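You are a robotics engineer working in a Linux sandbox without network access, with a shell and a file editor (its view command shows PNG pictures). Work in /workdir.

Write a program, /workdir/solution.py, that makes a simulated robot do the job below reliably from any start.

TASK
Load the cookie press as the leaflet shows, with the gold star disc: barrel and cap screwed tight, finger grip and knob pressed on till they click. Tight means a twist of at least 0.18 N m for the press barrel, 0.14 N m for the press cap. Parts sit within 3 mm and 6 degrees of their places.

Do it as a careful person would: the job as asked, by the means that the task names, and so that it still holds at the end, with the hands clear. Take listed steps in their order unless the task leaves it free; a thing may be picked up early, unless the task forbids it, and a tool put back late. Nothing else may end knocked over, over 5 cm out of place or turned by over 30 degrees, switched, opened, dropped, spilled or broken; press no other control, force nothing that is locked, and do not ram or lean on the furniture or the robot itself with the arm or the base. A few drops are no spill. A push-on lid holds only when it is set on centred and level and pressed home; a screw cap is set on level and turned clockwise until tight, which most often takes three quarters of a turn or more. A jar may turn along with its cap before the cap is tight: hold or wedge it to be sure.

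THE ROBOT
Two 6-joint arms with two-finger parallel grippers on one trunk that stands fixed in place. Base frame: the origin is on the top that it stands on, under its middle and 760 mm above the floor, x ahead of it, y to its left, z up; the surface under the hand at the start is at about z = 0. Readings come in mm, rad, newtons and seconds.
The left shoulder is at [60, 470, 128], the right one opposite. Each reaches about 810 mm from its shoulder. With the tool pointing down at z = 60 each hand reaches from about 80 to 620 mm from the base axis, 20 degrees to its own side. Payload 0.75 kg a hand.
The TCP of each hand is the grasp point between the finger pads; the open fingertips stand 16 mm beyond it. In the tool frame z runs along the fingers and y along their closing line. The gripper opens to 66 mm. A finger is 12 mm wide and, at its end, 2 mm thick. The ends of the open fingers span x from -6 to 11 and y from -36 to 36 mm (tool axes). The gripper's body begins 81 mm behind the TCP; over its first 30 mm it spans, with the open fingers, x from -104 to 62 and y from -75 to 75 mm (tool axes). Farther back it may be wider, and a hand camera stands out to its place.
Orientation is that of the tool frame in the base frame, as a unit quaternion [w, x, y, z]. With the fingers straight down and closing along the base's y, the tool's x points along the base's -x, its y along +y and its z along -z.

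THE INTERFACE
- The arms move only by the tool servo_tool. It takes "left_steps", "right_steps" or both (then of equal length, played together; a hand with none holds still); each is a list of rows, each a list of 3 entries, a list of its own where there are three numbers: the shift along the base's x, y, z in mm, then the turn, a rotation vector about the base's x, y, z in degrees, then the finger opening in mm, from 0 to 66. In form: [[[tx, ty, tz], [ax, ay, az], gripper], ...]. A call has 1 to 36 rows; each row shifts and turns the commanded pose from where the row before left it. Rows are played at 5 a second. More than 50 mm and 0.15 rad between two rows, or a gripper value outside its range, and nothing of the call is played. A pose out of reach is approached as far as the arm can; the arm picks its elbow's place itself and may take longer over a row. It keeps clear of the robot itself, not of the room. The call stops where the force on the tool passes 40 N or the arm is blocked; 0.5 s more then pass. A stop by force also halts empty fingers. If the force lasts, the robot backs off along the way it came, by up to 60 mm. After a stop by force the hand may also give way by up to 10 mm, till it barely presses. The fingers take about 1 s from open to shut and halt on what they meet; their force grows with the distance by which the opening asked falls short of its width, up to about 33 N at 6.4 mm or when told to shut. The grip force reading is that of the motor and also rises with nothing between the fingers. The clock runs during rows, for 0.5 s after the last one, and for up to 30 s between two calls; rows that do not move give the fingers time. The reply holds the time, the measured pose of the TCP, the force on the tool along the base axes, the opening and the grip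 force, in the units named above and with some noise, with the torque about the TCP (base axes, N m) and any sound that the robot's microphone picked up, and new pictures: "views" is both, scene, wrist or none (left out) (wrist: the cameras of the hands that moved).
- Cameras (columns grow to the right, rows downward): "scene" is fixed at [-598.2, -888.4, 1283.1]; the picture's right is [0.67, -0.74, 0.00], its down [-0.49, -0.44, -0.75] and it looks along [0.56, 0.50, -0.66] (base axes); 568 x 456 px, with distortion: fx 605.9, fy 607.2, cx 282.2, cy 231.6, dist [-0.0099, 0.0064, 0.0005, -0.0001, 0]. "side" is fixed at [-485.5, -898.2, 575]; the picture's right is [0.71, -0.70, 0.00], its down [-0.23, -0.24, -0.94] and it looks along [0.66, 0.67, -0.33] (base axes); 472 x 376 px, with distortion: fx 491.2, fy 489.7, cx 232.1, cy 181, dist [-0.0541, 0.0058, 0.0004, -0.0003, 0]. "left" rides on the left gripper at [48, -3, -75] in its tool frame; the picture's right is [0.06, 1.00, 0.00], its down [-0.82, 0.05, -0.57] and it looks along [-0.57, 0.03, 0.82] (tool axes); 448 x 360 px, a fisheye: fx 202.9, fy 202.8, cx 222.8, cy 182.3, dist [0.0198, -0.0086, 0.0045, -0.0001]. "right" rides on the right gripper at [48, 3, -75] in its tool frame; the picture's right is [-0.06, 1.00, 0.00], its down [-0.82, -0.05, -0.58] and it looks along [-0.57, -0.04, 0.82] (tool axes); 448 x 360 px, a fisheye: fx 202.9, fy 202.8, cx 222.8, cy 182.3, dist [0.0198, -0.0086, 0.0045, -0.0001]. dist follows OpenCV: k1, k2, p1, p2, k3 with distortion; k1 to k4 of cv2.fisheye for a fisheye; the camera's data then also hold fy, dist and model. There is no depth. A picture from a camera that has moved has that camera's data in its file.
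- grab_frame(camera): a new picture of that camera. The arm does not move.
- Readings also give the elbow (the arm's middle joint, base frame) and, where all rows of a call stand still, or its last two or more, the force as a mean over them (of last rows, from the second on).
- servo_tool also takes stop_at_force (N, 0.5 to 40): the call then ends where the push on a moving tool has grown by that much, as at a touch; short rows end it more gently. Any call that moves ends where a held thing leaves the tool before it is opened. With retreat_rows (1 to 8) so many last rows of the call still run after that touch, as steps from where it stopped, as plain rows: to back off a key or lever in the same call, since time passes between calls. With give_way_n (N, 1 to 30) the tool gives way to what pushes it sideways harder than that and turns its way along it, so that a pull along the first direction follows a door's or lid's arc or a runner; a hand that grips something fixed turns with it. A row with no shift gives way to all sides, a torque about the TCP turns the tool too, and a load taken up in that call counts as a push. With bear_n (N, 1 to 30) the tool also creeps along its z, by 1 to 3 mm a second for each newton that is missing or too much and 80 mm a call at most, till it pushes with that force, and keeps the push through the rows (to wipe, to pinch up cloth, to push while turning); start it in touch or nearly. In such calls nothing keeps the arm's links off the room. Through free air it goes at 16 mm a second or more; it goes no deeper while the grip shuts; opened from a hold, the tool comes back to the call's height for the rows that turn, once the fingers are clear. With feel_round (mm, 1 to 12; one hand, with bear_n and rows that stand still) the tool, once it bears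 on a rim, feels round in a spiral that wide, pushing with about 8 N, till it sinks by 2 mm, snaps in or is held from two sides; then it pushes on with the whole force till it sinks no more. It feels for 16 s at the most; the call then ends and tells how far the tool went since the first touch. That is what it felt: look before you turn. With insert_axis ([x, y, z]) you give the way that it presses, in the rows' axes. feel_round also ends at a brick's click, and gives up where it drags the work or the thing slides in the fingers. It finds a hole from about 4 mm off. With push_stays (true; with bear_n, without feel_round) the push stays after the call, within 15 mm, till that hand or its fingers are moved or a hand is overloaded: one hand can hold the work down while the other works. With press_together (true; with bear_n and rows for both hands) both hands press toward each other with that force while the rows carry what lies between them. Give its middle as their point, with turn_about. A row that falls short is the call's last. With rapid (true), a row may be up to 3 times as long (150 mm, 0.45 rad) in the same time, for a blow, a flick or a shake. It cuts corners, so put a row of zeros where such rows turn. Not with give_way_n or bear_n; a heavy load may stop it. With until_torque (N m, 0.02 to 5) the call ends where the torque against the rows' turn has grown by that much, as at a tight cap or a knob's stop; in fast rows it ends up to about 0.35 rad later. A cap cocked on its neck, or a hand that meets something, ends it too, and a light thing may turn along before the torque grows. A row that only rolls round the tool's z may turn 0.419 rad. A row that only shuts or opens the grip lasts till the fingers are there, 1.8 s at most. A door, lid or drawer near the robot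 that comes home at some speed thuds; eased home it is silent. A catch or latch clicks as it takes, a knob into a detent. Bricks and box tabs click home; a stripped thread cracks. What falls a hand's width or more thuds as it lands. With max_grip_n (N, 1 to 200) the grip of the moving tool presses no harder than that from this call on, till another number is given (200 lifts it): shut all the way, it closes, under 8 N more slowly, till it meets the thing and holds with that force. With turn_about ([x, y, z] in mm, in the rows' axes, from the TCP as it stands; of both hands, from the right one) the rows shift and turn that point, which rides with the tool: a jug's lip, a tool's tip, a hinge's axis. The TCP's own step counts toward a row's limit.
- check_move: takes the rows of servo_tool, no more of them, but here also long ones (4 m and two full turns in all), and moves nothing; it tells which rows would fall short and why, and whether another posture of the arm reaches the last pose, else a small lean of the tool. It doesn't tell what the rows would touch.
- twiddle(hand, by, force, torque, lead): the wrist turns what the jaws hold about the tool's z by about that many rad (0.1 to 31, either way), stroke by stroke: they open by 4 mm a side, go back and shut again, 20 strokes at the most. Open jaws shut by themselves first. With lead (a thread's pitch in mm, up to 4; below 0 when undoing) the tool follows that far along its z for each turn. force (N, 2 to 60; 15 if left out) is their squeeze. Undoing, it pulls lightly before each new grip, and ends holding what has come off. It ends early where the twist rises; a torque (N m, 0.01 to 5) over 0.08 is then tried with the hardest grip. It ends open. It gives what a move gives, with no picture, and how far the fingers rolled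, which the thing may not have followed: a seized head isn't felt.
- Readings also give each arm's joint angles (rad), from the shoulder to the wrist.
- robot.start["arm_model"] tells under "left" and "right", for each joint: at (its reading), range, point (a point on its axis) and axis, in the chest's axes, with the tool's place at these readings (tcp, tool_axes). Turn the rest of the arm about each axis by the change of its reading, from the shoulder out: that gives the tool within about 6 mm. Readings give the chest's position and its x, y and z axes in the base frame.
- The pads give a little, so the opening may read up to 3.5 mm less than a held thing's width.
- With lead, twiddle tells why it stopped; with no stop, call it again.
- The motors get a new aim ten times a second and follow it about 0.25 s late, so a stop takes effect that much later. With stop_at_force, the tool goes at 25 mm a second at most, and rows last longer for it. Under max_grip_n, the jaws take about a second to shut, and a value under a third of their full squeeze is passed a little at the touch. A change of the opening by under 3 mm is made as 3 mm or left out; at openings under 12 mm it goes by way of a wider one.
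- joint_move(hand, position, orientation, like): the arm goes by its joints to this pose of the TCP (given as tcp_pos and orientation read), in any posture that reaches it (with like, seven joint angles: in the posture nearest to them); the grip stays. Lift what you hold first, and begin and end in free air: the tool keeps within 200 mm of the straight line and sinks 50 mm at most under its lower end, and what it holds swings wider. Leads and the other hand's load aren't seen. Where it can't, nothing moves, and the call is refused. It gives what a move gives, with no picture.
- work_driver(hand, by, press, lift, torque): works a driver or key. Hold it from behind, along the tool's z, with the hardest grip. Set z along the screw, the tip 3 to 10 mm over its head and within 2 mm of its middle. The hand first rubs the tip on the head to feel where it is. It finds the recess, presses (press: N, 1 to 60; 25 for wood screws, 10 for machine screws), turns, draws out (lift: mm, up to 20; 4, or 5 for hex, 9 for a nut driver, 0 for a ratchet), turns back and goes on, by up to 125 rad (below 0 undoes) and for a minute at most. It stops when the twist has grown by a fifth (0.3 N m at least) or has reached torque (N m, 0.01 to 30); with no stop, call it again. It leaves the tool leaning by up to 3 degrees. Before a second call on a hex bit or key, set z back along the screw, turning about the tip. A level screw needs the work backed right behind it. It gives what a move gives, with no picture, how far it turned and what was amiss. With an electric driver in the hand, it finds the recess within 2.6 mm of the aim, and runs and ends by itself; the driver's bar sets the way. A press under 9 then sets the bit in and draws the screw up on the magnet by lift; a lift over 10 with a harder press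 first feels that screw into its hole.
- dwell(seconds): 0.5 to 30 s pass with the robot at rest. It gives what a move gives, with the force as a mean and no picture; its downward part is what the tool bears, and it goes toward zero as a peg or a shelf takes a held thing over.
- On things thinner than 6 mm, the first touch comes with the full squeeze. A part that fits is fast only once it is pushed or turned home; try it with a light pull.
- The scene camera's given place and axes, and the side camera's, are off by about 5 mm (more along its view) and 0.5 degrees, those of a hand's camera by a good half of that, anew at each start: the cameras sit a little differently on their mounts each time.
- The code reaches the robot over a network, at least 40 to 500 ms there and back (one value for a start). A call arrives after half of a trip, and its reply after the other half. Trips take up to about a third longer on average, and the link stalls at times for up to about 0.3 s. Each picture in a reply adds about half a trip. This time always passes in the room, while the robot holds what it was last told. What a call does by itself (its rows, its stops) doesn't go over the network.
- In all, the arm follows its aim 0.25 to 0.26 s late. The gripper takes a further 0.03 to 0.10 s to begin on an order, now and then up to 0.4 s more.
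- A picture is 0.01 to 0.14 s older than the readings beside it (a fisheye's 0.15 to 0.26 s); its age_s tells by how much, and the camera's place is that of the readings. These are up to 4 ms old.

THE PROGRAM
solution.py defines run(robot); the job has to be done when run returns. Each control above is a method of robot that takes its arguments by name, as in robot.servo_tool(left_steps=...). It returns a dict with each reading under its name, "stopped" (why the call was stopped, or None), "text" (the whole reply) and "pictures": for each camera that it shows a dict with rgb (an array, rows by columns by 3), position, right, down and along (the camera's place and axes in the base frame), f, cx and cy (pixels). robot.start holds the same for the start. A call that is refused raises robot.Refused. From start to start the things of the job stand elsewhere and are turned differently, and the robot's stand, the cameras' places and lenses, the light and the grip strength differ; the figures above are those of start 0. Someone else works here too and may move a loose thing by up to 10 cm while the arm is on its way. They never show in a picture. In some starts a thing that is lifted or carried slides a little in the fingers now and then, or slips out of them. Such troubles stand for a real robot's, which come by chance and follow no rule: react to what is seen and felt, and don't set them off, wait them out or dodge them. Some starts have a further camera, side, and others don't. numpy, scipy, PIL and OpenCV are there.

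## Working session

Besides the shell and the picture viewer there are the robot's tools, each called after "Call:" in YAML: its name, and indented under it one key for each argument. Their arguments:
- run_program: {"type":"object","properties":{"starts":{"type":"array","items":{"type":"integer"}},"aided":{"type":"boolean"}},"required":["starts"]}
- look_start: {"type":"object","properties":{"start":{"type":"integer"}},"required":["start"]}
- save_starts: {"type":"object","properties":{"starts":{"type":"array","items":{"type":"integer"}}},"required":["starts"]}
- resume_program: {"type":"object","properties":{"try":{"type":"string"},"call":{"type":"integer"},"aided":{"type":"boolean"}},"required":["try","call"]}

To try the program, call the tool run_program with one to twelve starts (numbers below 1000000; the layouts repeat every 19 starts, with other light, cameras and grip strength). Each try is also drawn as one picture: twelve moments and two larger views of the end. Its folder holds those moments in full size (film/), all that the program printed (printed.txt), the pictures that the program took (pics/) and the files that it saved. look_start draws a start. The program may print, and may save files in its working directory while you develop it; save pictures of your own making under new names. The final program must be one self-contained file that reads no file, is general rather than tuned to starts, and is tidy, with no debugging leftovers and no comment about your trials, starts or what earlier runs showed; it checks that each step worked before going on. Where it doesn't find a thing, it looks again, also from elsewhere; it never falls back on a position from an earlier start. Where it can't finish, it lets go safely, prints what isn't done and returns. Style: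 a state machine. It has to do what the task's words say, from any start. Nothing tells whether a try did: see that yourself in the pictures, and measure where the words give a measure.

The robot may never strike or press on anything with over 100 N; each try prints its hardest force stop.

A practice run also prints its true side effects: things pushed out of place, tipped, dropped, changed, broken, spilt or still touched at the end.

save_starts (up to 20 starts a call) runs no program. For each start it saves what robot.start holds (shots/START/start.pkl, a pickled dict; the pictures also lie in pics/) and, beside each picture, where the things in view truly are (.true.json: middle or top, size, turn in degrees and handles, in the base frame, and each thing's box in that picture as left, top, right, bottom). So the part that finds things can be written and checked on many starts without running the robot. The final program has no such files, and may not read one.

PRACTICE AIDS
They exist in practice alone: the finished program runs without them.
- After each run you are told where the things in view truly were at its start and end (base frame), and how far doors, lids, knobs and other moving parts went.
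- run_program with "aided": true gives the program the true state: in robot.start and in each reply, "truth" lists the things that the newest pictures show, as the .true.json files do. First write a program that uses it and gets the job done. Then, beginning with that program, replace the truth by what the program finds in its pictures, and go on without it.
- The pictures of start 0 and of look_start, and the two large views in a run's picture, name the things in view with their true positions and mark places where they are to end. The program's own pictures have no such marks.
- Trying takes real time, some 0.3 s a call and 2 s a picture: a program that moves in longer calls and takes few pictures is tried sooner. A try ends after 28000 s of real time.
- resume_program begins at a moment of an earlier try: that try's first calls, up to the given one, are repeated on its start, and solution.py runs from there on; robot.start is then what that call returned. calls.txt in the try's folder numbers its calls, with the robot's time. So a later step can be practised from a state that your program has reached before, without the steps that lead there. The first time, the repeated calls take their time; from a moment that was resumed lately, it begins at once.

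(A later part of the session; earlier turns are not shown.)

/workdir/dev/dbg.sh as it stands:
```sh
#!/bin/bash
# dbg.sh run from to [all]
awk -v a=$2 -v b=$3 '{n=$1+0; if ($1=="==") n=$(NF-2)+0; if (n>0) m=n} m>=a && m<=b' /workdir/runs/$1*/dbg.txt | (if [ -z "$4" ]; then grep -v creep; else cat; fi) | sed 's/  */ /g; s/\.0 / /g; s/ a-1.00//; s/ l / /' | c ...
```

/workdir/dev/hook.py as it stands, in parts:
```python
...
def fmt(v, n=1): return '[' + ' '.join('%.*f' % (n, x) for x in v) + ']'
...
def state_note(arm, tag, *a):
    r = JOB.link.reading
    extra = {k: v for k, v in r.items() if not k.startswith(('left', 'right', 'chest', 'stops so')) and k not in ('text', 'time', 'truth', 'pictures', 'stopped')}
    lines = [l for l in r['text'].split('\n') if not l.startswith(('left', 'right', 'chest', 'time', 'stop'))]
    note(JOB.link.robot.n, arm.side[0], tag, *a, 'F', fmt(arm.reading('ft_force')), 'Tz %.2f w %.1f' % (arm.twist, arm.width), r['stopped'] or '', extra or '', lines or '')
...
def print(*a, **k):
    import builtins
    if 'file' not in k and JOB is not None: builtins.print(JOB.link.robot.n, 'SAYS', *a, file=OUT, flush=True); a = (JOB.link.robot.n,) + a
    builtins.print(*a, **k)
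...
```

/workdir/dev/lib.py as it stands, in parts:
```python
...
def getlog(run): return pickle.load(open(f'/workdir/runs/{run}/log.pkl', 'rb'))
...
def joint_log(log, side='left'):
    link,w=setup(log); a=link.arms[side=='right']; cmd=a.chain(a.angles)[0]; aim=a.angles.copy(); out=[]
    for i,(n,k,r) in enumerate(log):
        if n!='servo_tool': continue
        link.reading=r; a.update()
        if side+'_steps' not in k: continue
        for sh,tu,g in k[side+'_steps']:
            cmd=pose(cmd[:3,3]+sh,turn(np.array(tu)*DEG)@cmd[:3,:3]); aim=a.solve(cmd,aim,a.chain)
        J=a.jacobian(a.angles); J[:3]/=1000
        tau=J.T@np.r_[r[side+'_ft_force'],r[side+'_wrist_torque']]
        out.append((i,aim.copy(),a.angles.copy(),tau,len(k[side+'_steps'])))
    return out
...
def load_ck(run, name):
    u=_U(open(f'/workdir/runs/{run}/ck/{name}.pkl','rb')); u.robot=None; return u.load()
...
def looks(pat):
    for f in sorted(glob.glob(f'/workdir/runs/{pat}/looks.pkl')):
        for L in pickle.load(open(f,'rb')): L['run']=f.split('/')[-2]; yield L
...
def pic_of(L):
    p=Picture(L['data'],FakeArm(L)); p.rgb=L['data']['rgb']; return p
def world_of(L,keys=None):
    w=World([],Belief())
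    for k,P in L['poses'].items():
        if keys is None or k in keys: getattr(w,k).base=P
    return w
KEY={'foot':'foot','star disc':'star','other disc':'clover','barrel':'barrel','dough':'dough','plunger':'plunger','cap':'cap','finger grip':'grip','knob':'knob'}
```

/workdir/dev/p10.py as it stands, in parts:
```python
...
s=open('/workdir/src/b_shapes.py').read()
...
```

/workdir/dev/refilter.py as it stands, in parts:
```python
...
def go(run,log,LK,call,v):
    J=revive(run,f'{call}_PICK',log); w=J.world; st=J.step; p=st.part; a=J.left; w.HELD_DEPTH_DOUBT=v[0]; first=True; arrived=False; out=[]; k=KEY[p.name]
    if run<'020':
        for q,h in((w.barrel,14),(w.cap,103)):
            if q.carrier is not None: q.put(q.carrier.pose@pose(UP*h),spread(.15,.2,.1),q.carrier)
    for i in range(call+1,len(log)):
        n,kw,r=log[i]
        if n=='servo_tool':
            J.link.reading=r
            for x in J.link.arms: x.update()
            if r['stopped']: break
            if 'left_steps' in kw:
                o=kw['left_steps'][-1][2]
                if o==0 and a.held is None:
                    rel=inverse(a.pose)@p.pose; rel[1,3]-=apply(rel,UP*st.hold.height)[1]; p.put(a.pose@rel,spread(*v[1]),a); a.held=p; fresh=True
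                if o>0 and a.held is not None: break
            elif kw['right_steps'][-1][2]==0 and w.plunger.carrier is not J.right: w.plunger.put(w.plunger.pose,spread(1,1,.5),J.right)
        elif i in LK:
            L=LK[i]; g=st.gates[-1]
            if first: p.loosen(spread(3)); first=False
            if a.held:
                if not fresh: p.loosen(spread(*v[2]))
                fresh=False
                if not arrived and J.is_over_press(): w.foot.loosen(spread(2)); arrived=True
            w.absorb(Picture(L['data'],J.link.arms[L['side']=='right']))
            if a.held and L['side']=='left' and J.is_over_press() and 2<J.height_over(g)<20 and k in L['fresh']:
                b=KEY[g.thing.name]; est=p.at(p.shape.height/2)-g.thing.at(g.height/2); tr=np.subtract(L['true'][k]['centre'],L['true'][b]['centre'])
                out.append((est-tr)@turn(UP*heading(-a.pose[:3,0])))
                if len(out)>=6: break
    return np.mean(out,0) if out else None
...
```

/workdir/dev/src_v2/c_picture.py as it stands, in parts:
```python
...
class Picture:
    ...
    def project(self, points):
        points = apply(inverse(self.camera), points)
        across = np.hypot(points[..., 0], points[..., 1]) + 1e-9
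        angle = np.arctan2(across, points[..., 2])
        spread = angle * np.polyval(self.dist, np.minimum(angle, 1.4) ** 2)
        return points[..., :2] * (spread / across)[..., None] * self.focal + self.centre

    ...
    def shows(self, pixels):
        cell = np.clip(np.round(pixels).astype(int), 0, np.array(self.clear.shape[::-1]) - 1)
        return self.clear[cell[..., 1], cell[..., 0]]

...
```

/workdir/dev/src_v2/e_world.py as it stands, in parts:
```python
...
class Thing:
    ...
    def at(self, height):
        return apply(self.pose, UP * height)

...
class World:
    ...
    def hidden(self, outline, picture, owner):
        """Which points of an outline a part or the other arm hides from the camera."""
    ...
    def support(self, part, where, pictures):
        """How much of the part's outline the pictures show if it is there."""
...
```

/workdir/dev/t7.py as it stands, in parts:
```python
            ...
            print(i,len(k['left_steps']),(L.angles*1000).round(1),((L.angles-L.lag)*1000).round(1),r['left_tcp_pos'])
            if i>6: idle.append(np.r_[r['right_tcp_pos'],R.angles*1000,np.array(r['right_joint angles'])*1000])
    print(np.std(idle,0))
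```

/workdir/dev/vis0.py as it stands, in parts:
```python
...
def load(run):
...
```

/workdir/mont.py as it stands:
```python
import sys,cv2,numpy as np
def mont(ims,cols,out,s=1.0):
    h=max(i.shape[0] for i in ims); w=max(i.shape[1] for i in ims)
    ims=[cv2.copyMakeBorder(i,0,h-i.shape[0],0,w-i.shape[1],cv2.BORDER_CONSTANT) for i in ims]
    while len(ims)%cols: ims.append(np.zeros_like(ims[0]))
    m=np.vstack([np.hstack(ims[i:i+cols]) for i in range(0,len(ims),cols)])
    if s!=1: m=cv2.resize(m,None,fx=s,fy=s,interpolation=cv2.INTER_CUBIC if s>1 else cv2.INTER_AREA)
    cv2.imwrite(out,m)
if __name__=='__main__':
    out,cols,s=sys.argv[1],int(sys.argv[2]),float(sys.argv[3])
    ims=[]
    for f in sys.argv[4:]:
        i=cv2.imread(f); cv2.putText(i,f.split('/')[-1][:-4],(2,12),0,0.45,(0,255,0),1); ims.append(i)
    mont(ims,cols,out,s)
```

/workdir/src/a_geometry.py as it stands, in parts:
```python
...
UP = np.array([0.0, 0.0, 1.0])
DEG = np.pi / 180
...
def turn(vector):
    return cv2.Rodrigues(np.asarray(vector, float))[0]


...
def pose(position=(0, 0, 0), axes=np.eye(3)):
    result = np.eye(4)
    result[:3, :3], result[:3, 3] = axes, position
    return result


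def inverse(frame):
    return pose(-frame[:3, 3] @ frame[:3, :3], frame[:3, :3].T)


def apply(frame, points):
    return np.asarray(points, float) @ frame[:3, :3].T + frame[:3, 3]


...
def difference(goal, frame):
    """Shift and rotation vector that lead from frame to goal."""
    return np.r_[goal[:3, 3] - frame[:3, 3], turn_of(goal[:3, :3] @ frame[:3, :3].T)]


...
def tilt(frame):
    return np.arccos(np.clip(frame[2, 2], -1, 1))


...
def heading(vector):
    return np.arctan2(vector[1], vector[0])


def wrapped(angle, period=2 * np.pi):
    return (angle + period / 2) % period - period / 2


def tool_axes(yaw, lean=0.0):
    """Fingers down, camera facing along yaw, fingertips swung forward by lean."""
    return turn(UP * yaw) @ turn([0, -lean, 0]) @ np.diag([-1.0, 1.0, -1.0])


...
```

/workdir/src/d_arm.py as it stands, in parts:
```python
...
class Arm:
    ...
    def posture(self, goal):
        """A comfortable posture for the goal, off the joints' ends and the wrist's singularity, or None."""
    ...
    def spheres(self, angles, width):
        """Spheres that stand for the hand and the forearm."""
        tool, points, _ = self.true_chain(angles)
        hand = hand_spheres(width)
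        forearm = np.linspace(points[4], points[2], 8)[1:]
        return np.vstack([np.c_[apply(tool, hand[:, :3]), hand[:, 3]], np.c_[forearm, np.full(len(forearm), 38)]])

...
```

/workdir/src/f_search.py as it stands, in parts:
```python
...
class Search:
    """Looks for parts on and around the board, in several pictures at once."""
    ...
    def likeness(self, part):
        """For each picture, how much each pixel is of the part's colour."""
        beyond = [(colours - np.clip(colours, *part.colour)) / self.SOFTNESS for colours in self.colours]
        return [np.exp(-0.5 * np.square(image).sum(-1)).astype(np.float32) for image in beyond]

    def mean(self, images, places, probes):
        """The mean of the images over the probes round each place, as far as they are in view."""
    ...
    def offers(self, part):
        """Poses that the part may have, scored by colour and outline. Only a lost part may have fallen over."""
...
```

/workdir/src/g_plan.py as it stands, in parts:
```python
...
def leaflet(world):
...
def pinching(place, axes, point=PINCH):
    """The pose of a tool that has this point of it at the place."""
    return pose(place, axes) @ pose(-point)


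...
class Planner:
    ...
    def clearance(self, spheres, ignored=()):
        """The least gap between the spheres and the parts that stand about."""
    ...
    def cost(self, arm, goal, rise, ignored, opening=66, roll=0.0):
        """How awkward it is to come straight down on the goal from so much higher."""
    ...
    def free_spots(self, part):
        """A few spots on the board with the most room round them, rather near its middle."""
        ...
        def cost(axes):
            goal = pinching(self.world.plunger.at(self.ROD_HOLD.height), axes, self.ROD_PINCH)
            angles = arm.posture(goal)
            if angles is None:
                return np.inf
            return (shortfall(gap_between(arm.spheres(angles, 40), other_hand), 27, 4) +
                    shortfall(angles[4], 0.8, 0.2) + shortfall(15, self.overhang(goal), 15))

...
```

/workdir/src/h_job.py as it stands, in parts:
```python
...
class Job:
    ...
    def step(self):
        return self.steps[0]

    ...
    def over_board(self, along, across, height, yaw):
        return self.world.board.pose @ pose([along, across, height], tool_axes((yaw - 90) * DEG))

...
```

```bash
cd /workdir; cat dev/pics.py; dev/dbg.sh 023_start76 739 911 | grep -v "glide\|grip 66" | cut -c1-170 | awk '/look$/{next} {print}' | head -120
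```

```text
# pics.py run cols scale calls...
from lib import *
import os as _os
run=sys.argv[1]; cols=int(sys.argv[2]); s=float(sys.argv[3]); ims=[]
for c in sys.argv[4:]:
    f=f'/workdir/runs/{run}/ov/{c}.jpg'
    if _os.path.exists(f): im=cv2.imread(f)
    else: im=(255*(rgb_of(getlog(run),int(c.rstrip('r'))-first_call(run))[...,::-1]/255.)**.8).astype('u1')
    im=cv2.resize(im,(int(448*s),int(360*s)),interpolation=cv2.INTER_AREA if im.shape[1]>448*s else cv2.INTER_CUBIC); cv2.putText(im,c,(3,16),0,.6,(0,255,255)); ims.append(im)
ims+=[0*ims[0]]*(-len(ims)%cols)
cv2.imwrite('/workdir/v/a.png',np.vstack([np.hstack(ims[i:i+cols]) for i in range(0,len(ims),cols)]))
739 grip 0 force 25.7 F [0.4 -6.4 -0.9] Tz 0.06 w 0 
739 SAYS Setback: the knob fell out of the fingers.
== RECOVER knob t 1036 call 739 cpu 130
740 grip 0 force 25.9 F [1 -7 -1.3] Tz 0.02 w 0 
== SURVEY knob t 1042 call 743 cpu 130
745 look 
747 look 
749 look 
751 look knob [204.9 -194.8 21.6] t68 a0.77 (true [204 -181 -1] y-66 t67) 
754 look 
754 SAYS Setback: the knob isn't where it seemed to be.
== RECOVER knob t 1069 call 754 cpu 145
== SURVEY knob t 1080 call 757 cpu 145
759 look 
761 look 
763 look 
765 look knob [209.5 -182.6 21.6] t68 (true [204 -181 -1] y-66 t67) 
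768 look 
768 SAYS Setback: the knob isn't where it seemed to be.
== RECOVER knob t 1108 call 768 cpu 159
== SURVEY knob t 1119 call 771 cpu 159
773 look 
775 look 
777 look 
779 look knob [209.6 -182.8 21.6] t68 (true [204 -181 -1] y-66 t67) 
782 look 
782 SAYS Setback: the knob isn't where it seemed to be.
== RECOVER knob t 1147 call 782 cpu 174
== SURVEY knob t 1158 call 785 cpu 174
787 look 
789 look 
791 look 
793 look knob [209.3 -181.7 21.6] t68 (true [204 -181 -1] y-66 t67) 
796 look 
== PLAN knob t 1185 call 796 cpu 188
== PICK knob t 1198 call 798 cpu 197
799 r grip 60 force 0.1 F [-2.5 0.1 -1.1] Tz -0.01 w 60.1 
801 look knob [209.7 -183 21.6] t68 a0.54 (true [204 -181 -1] y-66 t67) 
803 look knob [209.7 -182.3 21.6] t68 a0.85 (true [204 -181 -1] y-66 t67) 
810 look knob [209.7 -182.3 21.6] t68 a0.82 (true [204 -181 -1] y-66 t67) 
811 r grip 0 200 force 33.2 F [0.1 0 1.1] Tz -0.06 w 33.8 
812 look knob [210.3 -182.1 21.6] t68.2 a0.88 (true [205 -181 -1] y-67 t67) plunger [195.3 33.1 103.7] t0.2 (true [204 37 104] y-130 t0) rel [17.6 -4 28.1 -35.9 11.9]
814 look knob [211.2 -181.5 50.3] t67.7 a0.96 (true [206 -181 28] y-67 t67) plunger [195.3 33.1 103.7] t0.2 (true [204 37 104] y-130 t0) rel [17.5 -3.9 28.2 -35.7 11.6]
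== STAND knob t 1228 call 814 cpu 198
814 SAYS Setback: the right hand can't reach its goal.
== RECOVER knob t 1228 call 814 cpu 198
815 r grip 0 force 33.3 F [0.1 0 -2.7] Tz 0.10 w 33.8 
816 look knob [211.2 -181.6 50.2] t67.5 a0.97 (true [206 -181 28] y-67 t67) plunger [195.3 33.1 103.7] t0.2 (true [204 37 104] y-130 t0) rel [17.5 -3.8 28.2 -35.6 11.5]
== STAND knob t 1230 call 816 cpu 198
827 r grip 60 force 0 F [0.5 -0.4 1.7] Tz -0.04 w 59.8 
== RECOVER knob t 1243 call 827 cpu 199
828 r grip 60 force 0.1 F [-0.8 -1.3 1.6] Tz -0.01 w 59.8 
== SURVEY knob t 1256 call 831 cpu 199
833 look 
835 look 
837 look 
839 look 
841 look 
843 look knob [195.5 -185.5 43.3] t180 a0.62 (true [205 -180 -1] y-67 t67) 
846 look 
== PLAN knob t 1300 call 846 cpu 226
== PICK knob t 1314 call 848 cpu 236
849 r grip 60 force 0.1 F [-1.9 0.1 -2.1] Tz -0.01 w 59.8 
851 look knob [2.2 -61.6 17.8] t90 a0.41 (true [205 -180 -1] y-67 t67) 
851 SAYS Setback: the knob isn't where it was.
== RECOVER knob t 1329 call 851 cpu 237
852 r grip 60 force 0 F [0.4 -4.5 -1.3] Tz -0.03 w 59.8 
== SURVEY knob t 1340 call 855 cpu 237
857 look 
859 look 
861 look 
863 look knob [208.9 -172.9 29.8] t90 a0.80 (true [205 -180 -1] y-67 t67) 
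866 look 
== PLAN knob t 1374 call 867 cpu 252
== PICK knob t 1382 call 869 cpu 261
870 r grip 60 force 0.1 F [2.9 0.5 1.8] Tz -0.01 w 59.8 
872 look knob [210.6 -180.4 21.6] t68 a0.87 (true [205 -180 -1] y-67 t67) 
874 look knob [210.5 -180.9 21.6] t68 a0.85 (true [205 -180 -1] y-67 t67) 
880 look knob [210.5 -181 21.6] t68 a0.89 (true [205 -180 -1] y-67 t67) 
881 r grip 0 200 force 33 F [0.8 0.3 0.7] Tz -0.03 w 33.8 
882 look knob [210.6 -181.4 21.5] t67.9 a0.91 (true [205 -180 -1] y-67 t67) plunger [195.3 33 103.7] t0.2 (true [204 37 104] y-130 t0) rel [18.6 0.2 28 -37.1 -0.6]
884 look knob [216.9 -178.1 58.3] t69.4 a0.93 (true [211 -177 36] y-68 t69) plunger [195.3 33 103.7] t0.2 (true [204 37 104] y-130 t0) rel [18.5 0.2 28 -36.9 -0.7]
== STAND knob t 1412 call 884 cpu 263
885 SAYS Setback: the right arm stopped in row 16 (right hand): the held thing left the tool; the commanded pose is now the measured one.
== RECOVER knob t 1417 call 885 cpu 264
886 r grip 0 force 22.9 F [-0.4 -0.1 -1.0] Tz 0.03 w 0 
887 r grip 60 force 0 F [0.8 1.4 0.4] Tz -0.07 w 60.5 
== SURVEY knob t 1430 call 890 cpu 264
892 look 
894 look 
896 look 
898 look knob [119.2 -125 21.6] t68 (true [132 -107 12] y-134 t180) 
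901 look 
== PLAN knob t 1467 call 902 cpu 279
== PICK knob t 1477 call 904 cpu 290
905 r grip 60 force 0.1 F [3.1 1.6 2.4] Tz 0.01 w 60.1 
907 look knob [123.9 -110.9 43.3] t180 (true [132 -107 12] y-134 t180) 
907 SAYS Setback: the knob isn't where it was.
== RECOVER knob t 1492 call 907 cpu 290
908 r grip 60 force 0.1 F [-1.6 -2.9 0.4] Tz 0.14 w 60.1 
== FINISH knob t 1501 call 911 cpu 291
911 SAYS Not done: the knob isn't fitted.
```

```bash
cd /workdir/dev; export OMP_NUM_THREADS=1; python3 pics.py 023_start76 3 1.15 751 754 796 846 851 901
```

```text
(no output)
```

View /workdir/v/a.png

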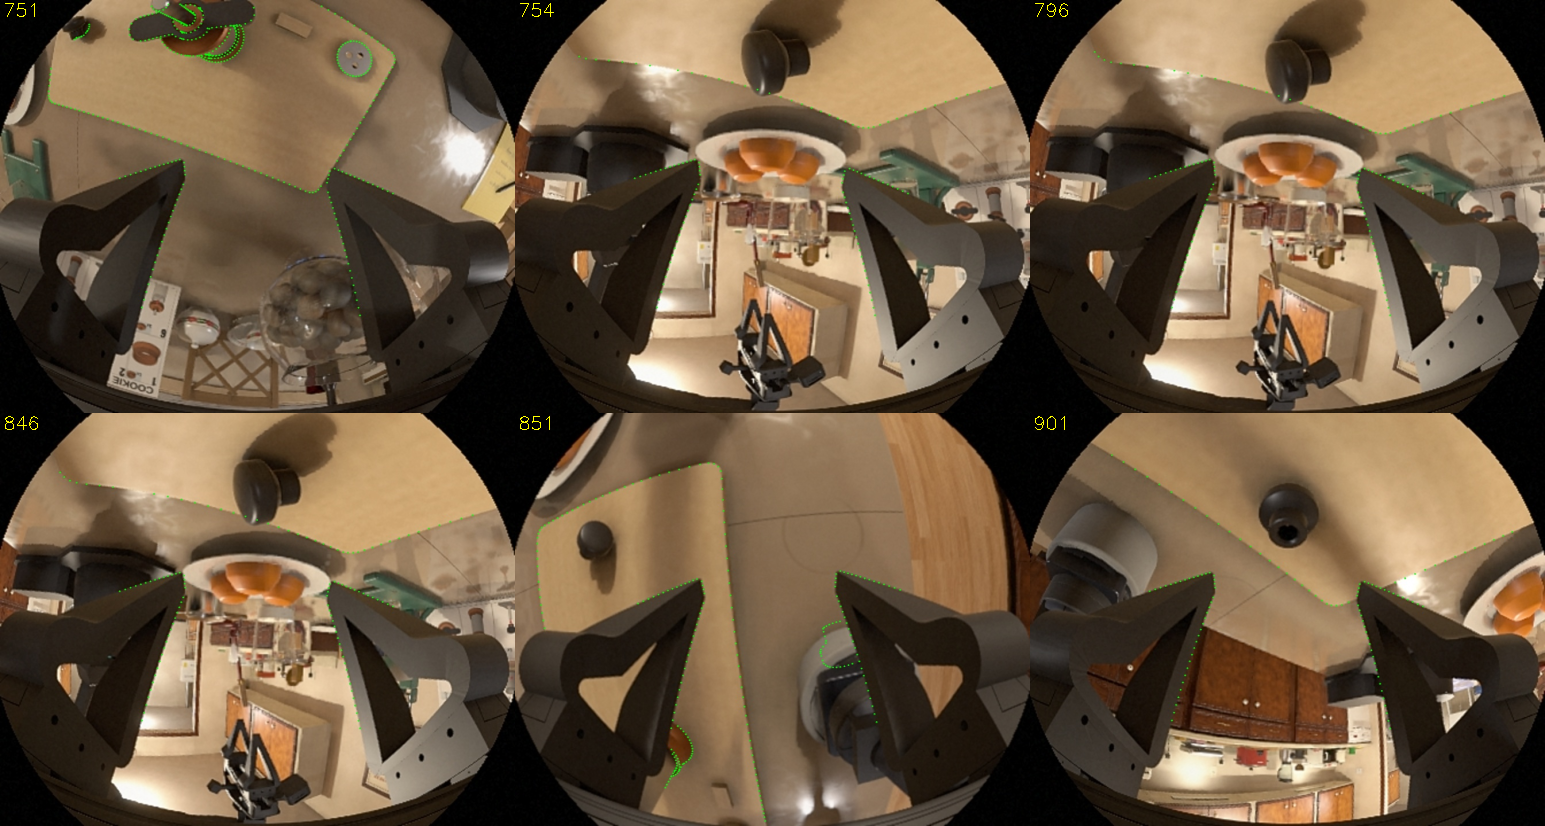

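```bash
cd /workdir/dev; export OMP_NUM_THREADS=1; cat > mkinsp.py <<'EOF'
# collect inspect cases: last look of a SURVEY with the part unknown and a low hand
from lib import *
C=[]
for f in sorted(glob.glob(f'/workdir/runs/{sys.argv[1]}/looks.pkl')):
    LK=list(looks(f.split('/')[-2]))
    for i,L in enumerate(LK):
        k=L['step']
        if L['state'].startswith('SURVEY') and k not in L['poses'] and L['tool'][2,3]<205 and i>8 and (i+1==len(LK) or LK[i+1]['state']!=L['state']):
            far=[M for M in LK[:i] if M['state']==L['state']]
            C.append(dict(run=L['run'],call=L['call'],k=k,true=L['true'],poses=L['poses'],far=far,close=[L]))
pickle.dump(C,open('insp.pkl','wb')); print(len(C))
EOF
python3 mkinsp.py '023*'; cat > insp.py <<'EOF'
from lib import *
import time,os
C=pickle.load(open('/workdir/dev/insp.pkl','rb'))
sel=os.environ.get('K')
def case(c):
    k=c['k']; T=c['true'][k]; b=c['true']['board']; w=world_of(dict(poses=c['poses'])); part=getattr(w,k)
    B=pose([b['centre'][0],b['centre'][1],0],turn(UP*b['yaw']*DEG)); M=w.board.pose
    if abs(wrapped(difference(M,B)[5]))>2: B=B@pose(axes=turn(UP*np.pi))
    tc=apply(M@inverse(B),T['centre']); part.base=None; part.lost_at=tc+[60,60,0]
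    return w,part,T,tc
if __name__=='__main__':
  for i,c in [ic for ic in enumerate(C) if not sel or ic[1]['k'] in sel][int(sys.argv[1])::int(sys.argv[2])]:
    w,part,T,tc=case(c); out=[]
    for Ls in [c['far'][-3:]+c['close']]:
        pics=[pic_of(L) for L in Ls]; t0=time.time()
        try: offers=sorted(Search(w,pics).offers(part),key=lambda o:-o.score)
        except ValueError: offers=[]
        def right(o): return np.linalg.norm((apply(o.where,UP*part.shape.height/2)-tc)[:2])<10 and abs(tilt(o.where)/DEG-T['tilt'])<15
        def show(o): return 'none' if o is None else '%.2f(s%.2f/%.2f t%d d%d)'%(o.score,w.support(part,o.where,pics),w.support(part,o.where,pics[-1:]),tilt(o.where)/DEG+.5,np.linalg.norm((apply(o.where,UP*part.shape.height/2)-tc)[:2]))
        g=next((o for o in offers if right(o)),None); bad=next((o for o in offers if not right(o)),None)
        out.append(('   ' if offers and right(offers[0]) and offers[0].score>.43 else 'XX ')+show(g)+' vs '+show(bad))
    print(i,c['run'][9:],c['call'],c['k'],'t%d'%T['tilt'],' | '.join(out),'%.0fs'%(time.time()-t0),flush=True)
EOF
(timeout 570 python3 insp.py 0 2 > /tmp/i0.txt &); timeout 570 python3 insp.py 1 2 > /tmp/i1.txt; sleep 15; sort -n /tmp/i0.txt /tmp/i1.txt
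```

```text
71
0 76 91 barrel t0    0.72(s0.87/0.81 t0 d1) vs 0.32(s0.54/0.68 t90 d301) 5s
1 76 143 barrel t0    0.69(s0.88/0.82 t0 d2) vs 0.42(s0.72/0.83 t90 d438) 5s
2 76 200 barrel t0    0.70(s0.89/0.82 t0 d1) vs 0.32(s0.53/0.05 t90 d441) 5s
3 76 487 cap t0    0.74(s0.87/0.93 t0 d0) vs 0.50(s0.88/0.00 t0 d126) 4s
4 76 649 grip t0    0.74(s0.83/0.87 t0 d0) vs 0.56(s0.69/0.66 t180 d0) 5s
5 76 754 knob t67 XX none vs 0.35(s0.59/0.00 t90 d264) 5s
6 76 768 knob t67 XX 0.27(s0.37/0.24 t68 d8) vs 0.37(s0.63/0.00 t90 d263) 5s
7 76 782 knob t67 XX none vs 0.32(s0.49/0.45 t90 d88) 6s
8 76 796 knob t67    0.47(s0.67/0.59 t68 d2) vs 0.38(s0.52/0.52 t68 d11) 6s
9 76 846 knob t67 XX none vs 0.45(s0.68/0.00 t90 d238) 6s
10 76 866 knob t67    0.69(s0.97/0.95 t68 d0) vs 0.57(s0.80/0.70 t90 d2) 6s
11 76 901 knob t180    0.68(s0.91/0.91 t180 d1) vs 0.47(s0.61/0.36 t0 d5) 6s
12 78 299 plunger t0    0.81(s0.85/0.90 t0 d1) vs 0.41(s0.58/0.61 t100 d275) 3s
13 78 397 cap t0    0.77(s0.86/0.89 t0 d0) vs 0.38(s0.47/0.23 t143 d5) 4s
14 78 659 knob t180    0.75(s0.93/0.91 t180 d1) vs 0.60(s0.69/0.46 t68 d1) 6s
15 78 680 knob t180    0.73(s0.90/0.89 t180 d0) vs 0.62(s0.71/0.43 t0 d4) 6s
16 78 737 knob t67    0.83(s0.96/0.95 t68 d0) vs 0.61(s0.70/0.60 t90 d1) 6s
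17 78 752 knob t67    0.84(s0.95/0.97 t68 d0) vs 0.63(s0.73/0.54 t90 d1) 6s
18 78 766 knob t67    0.85(s0.96/0.96 t68 d0) vs 0.60(s0.69/0.56 t90 d1) 6s
19 78 780 knob t67    0.85(s0.97/0.97 t68 d0) vs 0.61(s0.70/0.55 t90 d1) 6s
20 80 214 dough t90    0.80(s0.90/0.85 t90 d1) vs 0.44(s0.62/0.70 t90 d18) 4s
21 80 266 dough t90    0.79(s0.86/0.86 t90 d1) vs 0.40(s0.54/0.52 t90 d17) 4s
22 80 315 dough t0    0.70(s0.84/0.75 t0 d0) vs 0.31(s0.40/0.29 t90 d9) 4s
23 80 462 cap t0    0.81(s0.87/0.86 t0 d0) vs 0.44(s0.58/0.35 t143 d5) 4s
24 80 631 grip t0    0.78(s0.80/0.73 t0 d0) vs 0.61(s0.72/0.62 t180 d0) 5s
25 80 744 knob t67    0.66(s0.86/0.74 t68 d0) vs 0.51(s0.68/0.64 t90 d3) 7s
26 80 799 knob t0    0.85(s0.98/0.99 t0 d1) vs 0.57(s0.69/0.42 t90 d1) 7s
27 82 86 barrel t0    0.76(s0.89/0.92 t0 d1) vs 0.34(s0.55/0.56 t90 d436) 5s
28 82 366 cap t0    0.75(s0.85/0.88 t0 d1) vs 0.41(s0.49/0.37 t143 d4) 4s
29 82 621 knob t100    0.71(s0.84/0.84 t90 d1) vs 0.49(s0.59/0.42 t68 d3) 6s
30 82 677 knob t0    0.82(s0.97/0.96 t0 d1) vs 0.50(s0.57/0.41 t68 d8) 6s
31 83 104 barrel t0    0.69(s0.86/0.83 t0 d0) vs 0.38(s0.64/0.69 t90 d280) 6s
32 83 275 dough t0    0.68(s0.81/0.84 t0 d0) vs 0.35(s0.46/0.40 t90 d11) 7s
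33 83 431 cap t0    0.85(s0.88/0.90 t0 d1) vs 0.50(s0.60/0.33 t180 d8) 4s
34 83 462 cap t0    0.85(s0.88/0.87 t0 d1) vs 0.47(s0.71/0.53 t90 d283) 4s
35 83 632 grip t0    0.54(s0.79/0.74 t0 d1) vs 0.37(s0.57/0.00 t0 d223) 4s
36 83 775 knob t100    0.52(s0.75/0.64 t90 d0) vs 0.47(s0.68/0.57 t68 d1) 8s
37 83 826 knob t0    0.78(s0.95/0.98 t0 d1) vs 0.66(s0.80/0.67 t90 d2) 8s
38 83 872 knob t0    0.76(s0.96/0.96 t0 d0) vs 0.55(s0.70/0.35 t68 d8) 8s
39 84 269 plunger t0    0.72(s0.76/0.77 t0 d0) vs 0.33(s0.45/0.49 t100 d251) 3s
40 84 343 cap t0    0.75(s0.89/0.84 t0 d1) vs 0.45(s0.59/0.48 t143 d5) 4s
41 84 375 cap t0    0.71(s0.84/0.83 t0 d0) vs 0.43(s0.56/0.46 t143 d5) 4s
42 84 633 knob t0    0.73(s0.86/0.84 t0 d0) vs 0.62(s0.72/0.60 t68 d5) 6s
43 86 219 dough t0    0.62(s0.73/0.79 t0 d0) vs 0.28(s0.37/0.26 t90 d19) 6s
44 86 385 cap t0    0.74(s0.82/0.82 t0 d0) vs 0.47(s0.57/0.57 t143 d6) 4s
45 86 654 knob t68 XX none vs 0.29(s0.45/0.00 t90 d224) 7s
46 86 687 knob t68    0.64(s0.81/0.81 t68 d0) vs 0.53(s0.67/0.57 t90 d1) 7s
47 86 738 knob t0    0.67(s0.90/0.84 t0 d0) vs 0.47(s0.71/0.61 t180 d5) 8s
48 86 757 knob t0    0.82(s0.91/0.92 t0 d0) vs 0.64(s0.74/0.60 t68 d7) 8s
49 87 101 barrel t0    0.78(s0.92/0.92 t0 d1) vs 0.40(s0.70/0.00 t90 d277) 6s
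50 87 319 plunger t0    0.83(s0.87/0.90 t0 d0) vs 0.41(s0.50/0.27 t100 d40) 4s
51 87 408 cap t0    0.82(s0.91/0.89 t0 d0) vs 0.52(s0.66/0.43 t180 d4) 4s
52 87 579 grip t0    0.75(s0.79/0.78 t0 d1) vs 0.56(s0.68/0.69 t180 d1) 5s
53 87 700 knob t68 XX 0.50(s0.69/0.60 t68 d1) vs 0.54(s0.74/0.66 t90 d3) 8s
54 87 785 knob t100    0.75(s0.93/0.78 t90 d0) vs 0.60(s0.71/0.55 t68 d2) 8s
55 87 834 knob t100    0.69(s0.91/0.83 t90 d1) vs 0.55(s0.74/0.56 t68 d3) 8s
56 87 885 knob t0    0.78(s0.99/0.98 t0 d1) vs 0.50(s0.67/0.55 t68 d10) 8s
57 87 932 knob t0    0.76(s0.99/0.98 t0 d1) vs 0.53(s0.73/0.48 t90 d1) 8s
58 89 209 dough t0    0.69(s0.81/0.82 t0 d0) vs 0.26(s0.33/0.11 t90 d19) 3s
59 89 487 grip t0    0.76(s0.78/0.84 t0 d0) vs 0.46(s0.53/0.43 t180 d0) 5s
60 89 596 knob t0    0.65(s0.86/0.82 t0 d0) vs 0.50(s0.63/0.46 t68 d4) 6s
61 90 274 plunger t0    0.80(s0.84/0.89 t0 d0) vs 0.35(s0.48/0.34 t100 d272) 3s
62 90 368 cap t0 XX none vs 0.43(s0.57/0.00 t0 d77) 4s
63 90 384 cap t0    0.74(s0.84/0.82 t0 d1) vs 0.46(s0.60/0.48 t143 d6) 4s
64 90 639 knob t67 XX none vs none 0s
65 92 211 dough t0    0.64(s0.76/0.77 t0 d1) vs 0.31(s0.38/0.31 t90 d10) 3s
66 92 378 cap t0    0.86(s0.89/0.87 t0 d1) vs 0.40(s0.48/0.34 t180 d3) 4s
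67 92 623 knob t0    0.79(s0.92/0.92 t0 d1) vs 0.60(s0.68/0.47 t68 d7) 7s
68 93 278 plunger t0    0.79(s0.87/0.93 t0 d0) vs 0.36(s0.49/0.36 t100 d204) 4s
69 93 514 grip t0    0.73(s0.78/0.82 t0 d0) vs 0.56(s0.67/0.65 t180 d0) 5s
70 93 627 knob t0    0.74(s0.95/0.97 t0 d0) vs 0.54(s0.64/0.47 t68 d9) 6s
```

```bash
cd /workdir/dev; export OMP_NUM_THREADS=1; cat > t37.py <<'EOF'
from insp import *
rows=[]
for i in map(int,sys.argv[1:]):
    c=C[i]; w,part,T,tc=case(c); Ls=c['far'][-3:]+c['close']; pics=[pic_of(L) for L in Ls]; S=Search(w,pics); lk=S.likeness(part); row=[]
    for p,l,col in zip(pics,lk,S.colours):
        u=p.project(tc); x,y=np.clip(u.astype(int),0,[447,359])
        print(i,fmt(u,0),'shows',p.shows(u),'colour',fmt(col[max(y-2,0):y+3,max(x-2,0):x+3].mean((0,1)),2),'like %.2f'%l[y,x],'hidden',w.hidden(np.r_[tc,np.zeros(7)][None],p,part))
        im=(255*(p.rgb[...,::-1]/255.)**.8); im=np.hstack([cv2.getRectSubPix(im.astype('u1'),(96,96),(float(x),float(y))),cv2.getRectSubPix((np.dstack([l]*3)*255).astype('u1'),(96,96),(float(x),float(y)))]); row.append(cv2.resize(im,None,fx=2,fy=2))
    rows.append(np.hstack(row))
cv2.imwrite('/workdir/v/a.png',np.vstack(rows))
EOF
python3 t37.py 5 9 45 62
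```

```text
5 [44 101] shows True colour [-1.28 -0.04 -0.06] like 0.25 hidden [False]
5 [124 162] shows False colour [-1.22 -0.10 -0.04] like 1.00 hidden [False]
5 [65 23] shows False colour [-1.39 -0.04 -0.06] like 0.52 hidden [False]
5 [224 51] shows True colour [-1.56 -0.02 -0.11] like 0.05 hidden [False]
9 [67 25] shows False colour [-1.36 -0.05 -0.07] like 0.12 hidden [False]
9 [63 162] shows True colour [-1.15 -0.07 -0.02] like 1.00 hidden [False]
9 [77 102] shows True colour [-1.21 -0.08 -0.08] like 1.00 hidden [False]
9 [230 66] shows True colour [-1.52 -0.04 -0.11] like 0.20 hidden [False]
45 [123 105] shows True colour [-0.99 -0.10 -0.04] like 1.00 hidden [False]
45 [46 121] shows True colour [-0.30 -0.07 -0.03] like 0.13 hidden [ True]
45 [136 175] shows False colour [-1.51 -0.12 -0.03] like 1.00 hidden [False]
45 [223 87] shows True colour [-1.17 -0.10 -0.10] like 1.00 hidden [False]
62 [161 88] shows True colour [-0.01 0.03 0.01] like 0.00 hidden [False]
62 [73 99] shows True colour [-0.27 -0.01 -0.00] like 0.00 hidden [ True]
62 [154 149] shows False colour [-1.19 -0.07 -0.07] like 0.00 hidden [False]
62 [296 163] shows False colour [-1.16 -0.04 -0.03] like 0.00 hidden [False]
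```

View /workdir/v/a.png

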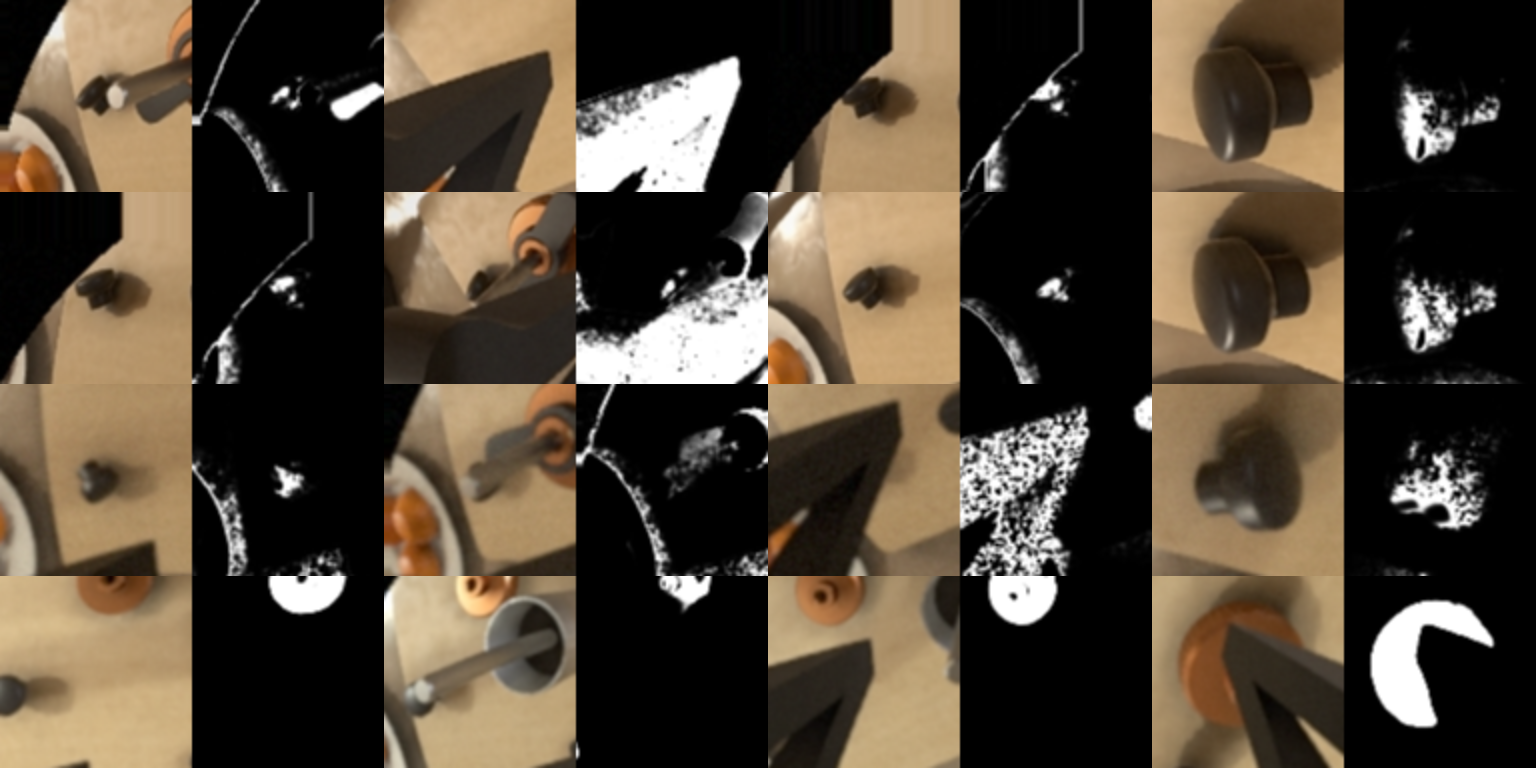

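```bash
cd /workdir/dev; export OMP_NUM_THREADS=1; ./dbg.sh 023_start76 902 907 | cut -c1-150; ./dbg.sh 023_start78 655 740 | grep -v "grip 66" | cut -c1-190 | awk '/look $/{next} {print}' | sed 's/F \[[^]]*\] Tz [-0-9.]*//; s/plunger .*rel/rel/'; python3 pics.py 023_start78 4 0.85 664 685 687 700 737; cp ../v/a.png /tmp/b.png;  python3 pics.py 023_start76 4 0.85 907; python3 -c "
import cv2
a=cv2.imread('/tmp/b.png'); b=cv2.imread('/workdir/v/a.png'); h,w=b.shape[0],b.shape[1]//4; a[h:,w:2*w]=b[:,:w]; cv2.imwrite('/workdir/v/a.png',a)"
```

```text
== PLAN knob t 1467 call 902 cpu 279
== PICK knob t 1477 call 904 cpu 290
905 r grip 60 force 0.1 F [3.1 1.6 2.4] Tz 0.01 w 60.1 
907 look knob [123.9 -110.9 43.3] t180 (true [132 -107 12] y-134 t180) 
907 SAYS Setback: the knob isn't where it was.
== RECOVER knob t 1492 call 907 cpu 290
657 look knob [271.9 -88.5 21.6] t68 a0.79 (true [292 -81 12] y20 t180) 
== PLAN knob t 870 call 659 cpu 98
== PICK knob t 885 call 661 cpu 107
662 r grip 60 force 0.1  w 60.1 
663 MOVED knob [292.0, -81.0, 28.0] [302.0, -11.0, 28.0] tilt 180 hand [218 193 302]
664 look knob [287.9 -88.1 43.3] t180 a0.01 (true [302 -11 12] y12 t180) LOW knob 0.01 
664 SAYS Setback: the knob isn't where it was.
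== RECOVER knob t 902 call 664 cpu 108
665 r grip 60 force 0.2  w 60.1 
666 r glide [277 -94 196] [-1.2 -2.4 4.0] yaw -178 lean 38  w 60.1 
== SURVEY knob t 917 call 669 cpu 108
677 look knob [294 -13.9 12.0] t0 a1.00 (true [302 -11 12] y12 t180) 
== PLAN knob t 939 call 680 cpu 123
== PICK knob t 954 call 682 cpu 133
683 r grip 60 force 0  w 60.1 
685 look knob [298.9 -16.6 43.3] t180 a0.84 (true [302 -11 12] y12 t180) 
686 r glide [302 -25 65] [-2.4 -1.7 -1.2] yaw -84 lean 40  w 60.1 
687 look knob [299 -16.7 43.3] t180 a0.92 (true [302 -11 12] y12 t180) 
700 look knob [299 -16.7 43.3] t180 a0.80 (true [302 -11 12] y12 t180) 
701 r grip 0 200 force 33.6  w 34.3 
702 look knob [299.4 -16.8 43.4] t179.7 a0.79 (true [303 -11 12] y13 t180) rel [18 -0.1 -5.2 -36.6 0.0]
703 r glide [300 -28 54] [1.1 1.2 4.3] yaw -84 lean 40  w 34.3 
704 look knob [298.5 -17.8 69.1] t179.4 a0.66 (true [302 -12 38] y13 t179) rel [17.9 -0 -5.2 -36.5 -0.0]
== STAND knob t 987 call 704 cpu 135
707 look knob [313 12 60.5] t80 a0.71 (true [314 33 40] y-175 t80) rel [17.9 0 -5.2 -36.5 -0.1]
722 r grip 60 force 0.1  w 60.3 
== RECOVER knob t 1014 call 722 cpu 136
723 r grip 60 force 0.1  w 60.3 
724 r glide [306 28 191] [3 -1.8 8.7] yaw 97 lean 60  w 60.3 
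== SURVEY knob t 1026 call 726 cpu 136
734 look knob [308.8 5.8 21.6] t68 a1.00 (true [308 26 -1] y-176 t67) 
== PLAN knob t 1056 call 738 cpu 151
740 SAYS Setback: the knob is out of reach.
== RECOVER knob t 1062 call 740 cpu 161
```

View /workdir/v/a.png

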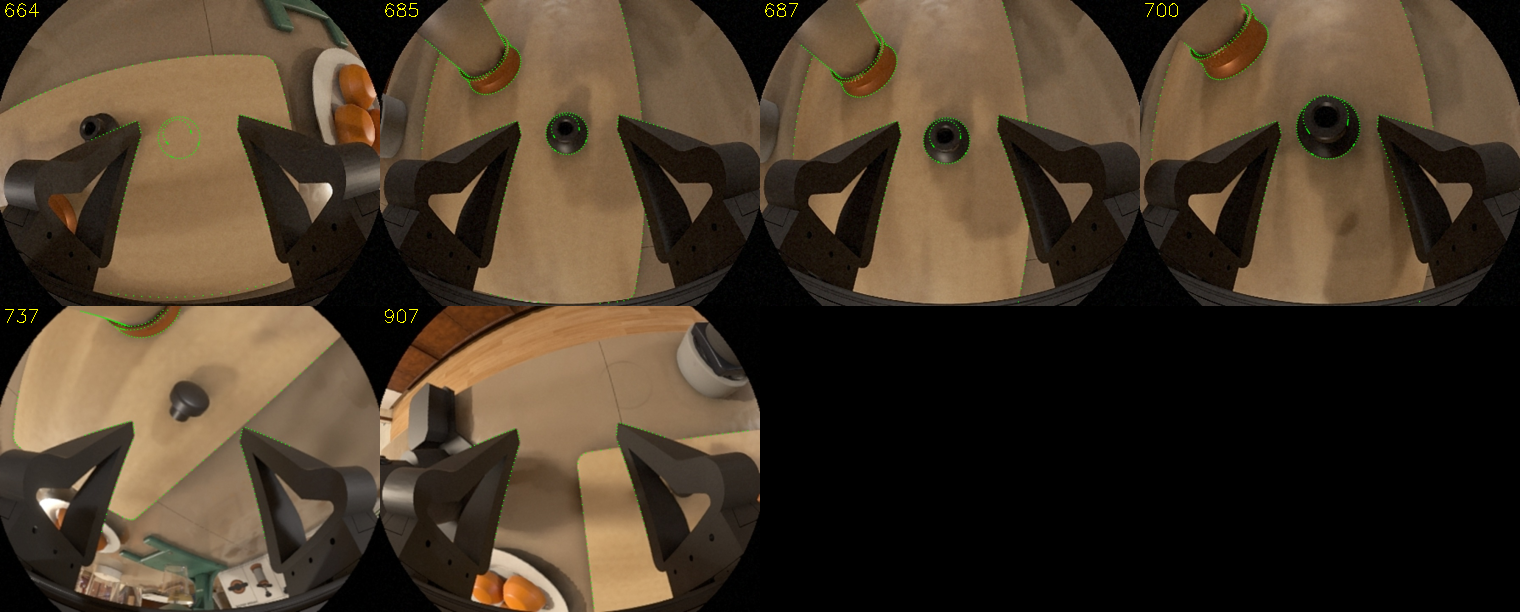

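```bash
cd /workdir/dev; export OMP_NUM_THREADS=1; cat > t36.py <<'EOF'
from lib import *
J,st,T=load_ck(sys.argv[1],sys.argv[2]); J.steps=leaflet(J.world)[7-len(J.steps):]
P=J.planner; p=J.step.part; J.left.angles=J.left.posture(J.over_board(150,10,300,-20))
print(fmt(J.world.foot.place,0),fmt(p.place,0),fmt(p.pose[:3,2],2),P.free_spots(p))
for h in J.step.balances:
  for arm in J.link.arms:
    for side in (-1,1):
        o=[]
        for lean in range(-60,70,15):
            g=pinching(p.at(h.height),tool_axes(heading(p.pose[:3,2]*side),lean*DEG)); a=arm.posture(g)
            if a is None: o.append('--'); continue
            sp=arm.spheres(a,h.opening); per={KEY[q.name]:P.clearance(sp,[r for r in P.world.parts if r is not q]) for q in P.world.known_parts if q is not p}; k=min(per,key=per.get)
            o.append('%s%.0f/%.0f'%(k[:2],per[k],P.cost(arm,g,60,[p],h.opening)))
        print(h.height,arm.side,side,*o)
EOF
python3 t36.py 023_start78 738_PLAN
```

```text
[210 60 12] [309 6 22] [-0.24 0.90 0.37] [[309.36  28.07  12.  ]
 [253.42 -35.74  12.  ]
 [304.11 107.9   12.  ]]
22 left -1 -- -- -- gr9/12 gr-18/inf ca-20/inf ca-20/inf -- --
22 left 1 -- -- ca-22/inf gr-23/inf gr-23/inf gr4/24 -- -- --
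22 right -1 fo39/inf fo39/4 gr35/2 gr9/12 gr-18/inf -- -- -- --
22 right 1 -- -- -- -- gr-23/inf gr4/22 gr19/2 fo40/3 fo40/10
```

```bash
cd /workdir/dev; export OMP_NUM_THREADS=1; cat > t38.py <<'EOF'
from lib import *
import re,collections
log=getlog('023_start76'); n,k,r=log[906]; print(r['text']); print(len(k['right_steps']),np.sum([s[0] for s in k['right_steps']],0),log[905][2]['right_tcp_pos'],log[905][2]['right_joint angles'],log[905][2]['time'])
J,st,T=load_ck('023_start76','907_RECOVER'); print(J.right.aim,J.right.angles,J.right.droop,J.right.limits.T)
cnt=collections.Counter()
for f in sorted(glob.glob('/workdir/runs/02[23]*/log.pkl')):
    for i,(n,k,r) in enumerate(pickle.load(open(f,'rb'))[1:],1):
        if n!='servo_tool': continue
        for l in r['text'].split('\n'):
            if not l.startswith(('left_','right_','chest','time','stops so')): cnt[re.sub(r'[-0-9.]+','N',l)[:200]]+=1; 'short' in l and print(f[-20:],i,l[:250])
print(cnt)
EOF
python3 t38.py
```

```text
time: 1491.9
left_tcp_pos: [238.9, 159.2, 305.0]
left_orientation: [0.013, 0.243, 0.97, 0.001]
left_ft_force: [2.7, -6.0, 2.9]
left_wrist_torque: [-0.1, -0.08, -0.03]
left_gripper_width: 65.9
left_gripper_force: 0.1
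left_joint angles: [1.061, 0.021, 0.0, 1.286, -0.021, 1.819, 0.564]
left_elbow: [92.1, 412.0, 426.9]
right_tcp_pos: [77.1, -191.8, 126.2]
right_orientation: [-0.349, 0.162, 0.922, -0.029]
right_ft_force: [-1.4, -4.5, 1.0]
right_wrist_torque: [-0.06, 0.04, 0.1]
right_gripper_width: 60.1
right_gripper_force: 0.1
right_joint angles: [1.065, -0.042, 0.0, 2.149, 0.654, 1.414, 1.176]
right_elbow: [83.0, -428.9, 430.1]
right joints allow a turn about the tool's z of: [1.745, -4.189]
chest position: [-0.1, 0.0, 127.9]
chest axes: [[1.0, 0.0, 0.0], [0.0, 1.0, 0.0], [0.0, 0.0, 1.0]]
21 [-199.76  220.15 -103.4 ] [277.1, -406.9, 227.2] [0.194, -0.445, 0.0, 2.011, 0.103, 1.574, 0.23] 1486.7
[1.33 0.08 2.14 0.73 1.13 1.02] [ 1.06 -0.04  2.15  0.65  1.41  1.18] [ 0.26  0.11 -0.01  0.08 -0.29 -0.16] [[-3.05 -1.82  0.03 -3.05 -1.83 -3.05]
 [ 3.05  1.22  3.11  3.05  2.2   3.05]]
/023_start76/log.pkl 850 right hand out of reach, approached as far as the arm can: row 20 (row 20: the arm would meet the robot's body; short by 18.0 mm and 0.07 rad)
Counter({"left joints allow a turn about the tool's z of: [N, N]": 12875, "right joints allow a turn about the tool's z of: [N, N]": 802, 'heard: snap': 39, 'hardest press of base, trunk or arm so far: N N': 26, 'stopped in row N (left hand): the held thing left the tool; the commanded pose is now the measured one': 7, 'heard: thud': 5, 'stopped in row N (left hand): the force on the tool passed its limit at N N (the readings are from after the stop); the commanded pose is now the measured one': 3, 'the left wrist leant on something, up to N N': 2, 'the left forearm leant on something, up to N N': 2, 'stopped in row N (left hand): the arm was blocked (hand on something outside); the commanded pose is now the measured one': 1, "right hand out of reach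, approached as far as the arm can: row N (row N: the arm would meet the robot's body; short by N mm and N rad)": 1, 'stopped in row N (right hand): the held thing left the tool; the commanded pose is now the measured one': 1})
```

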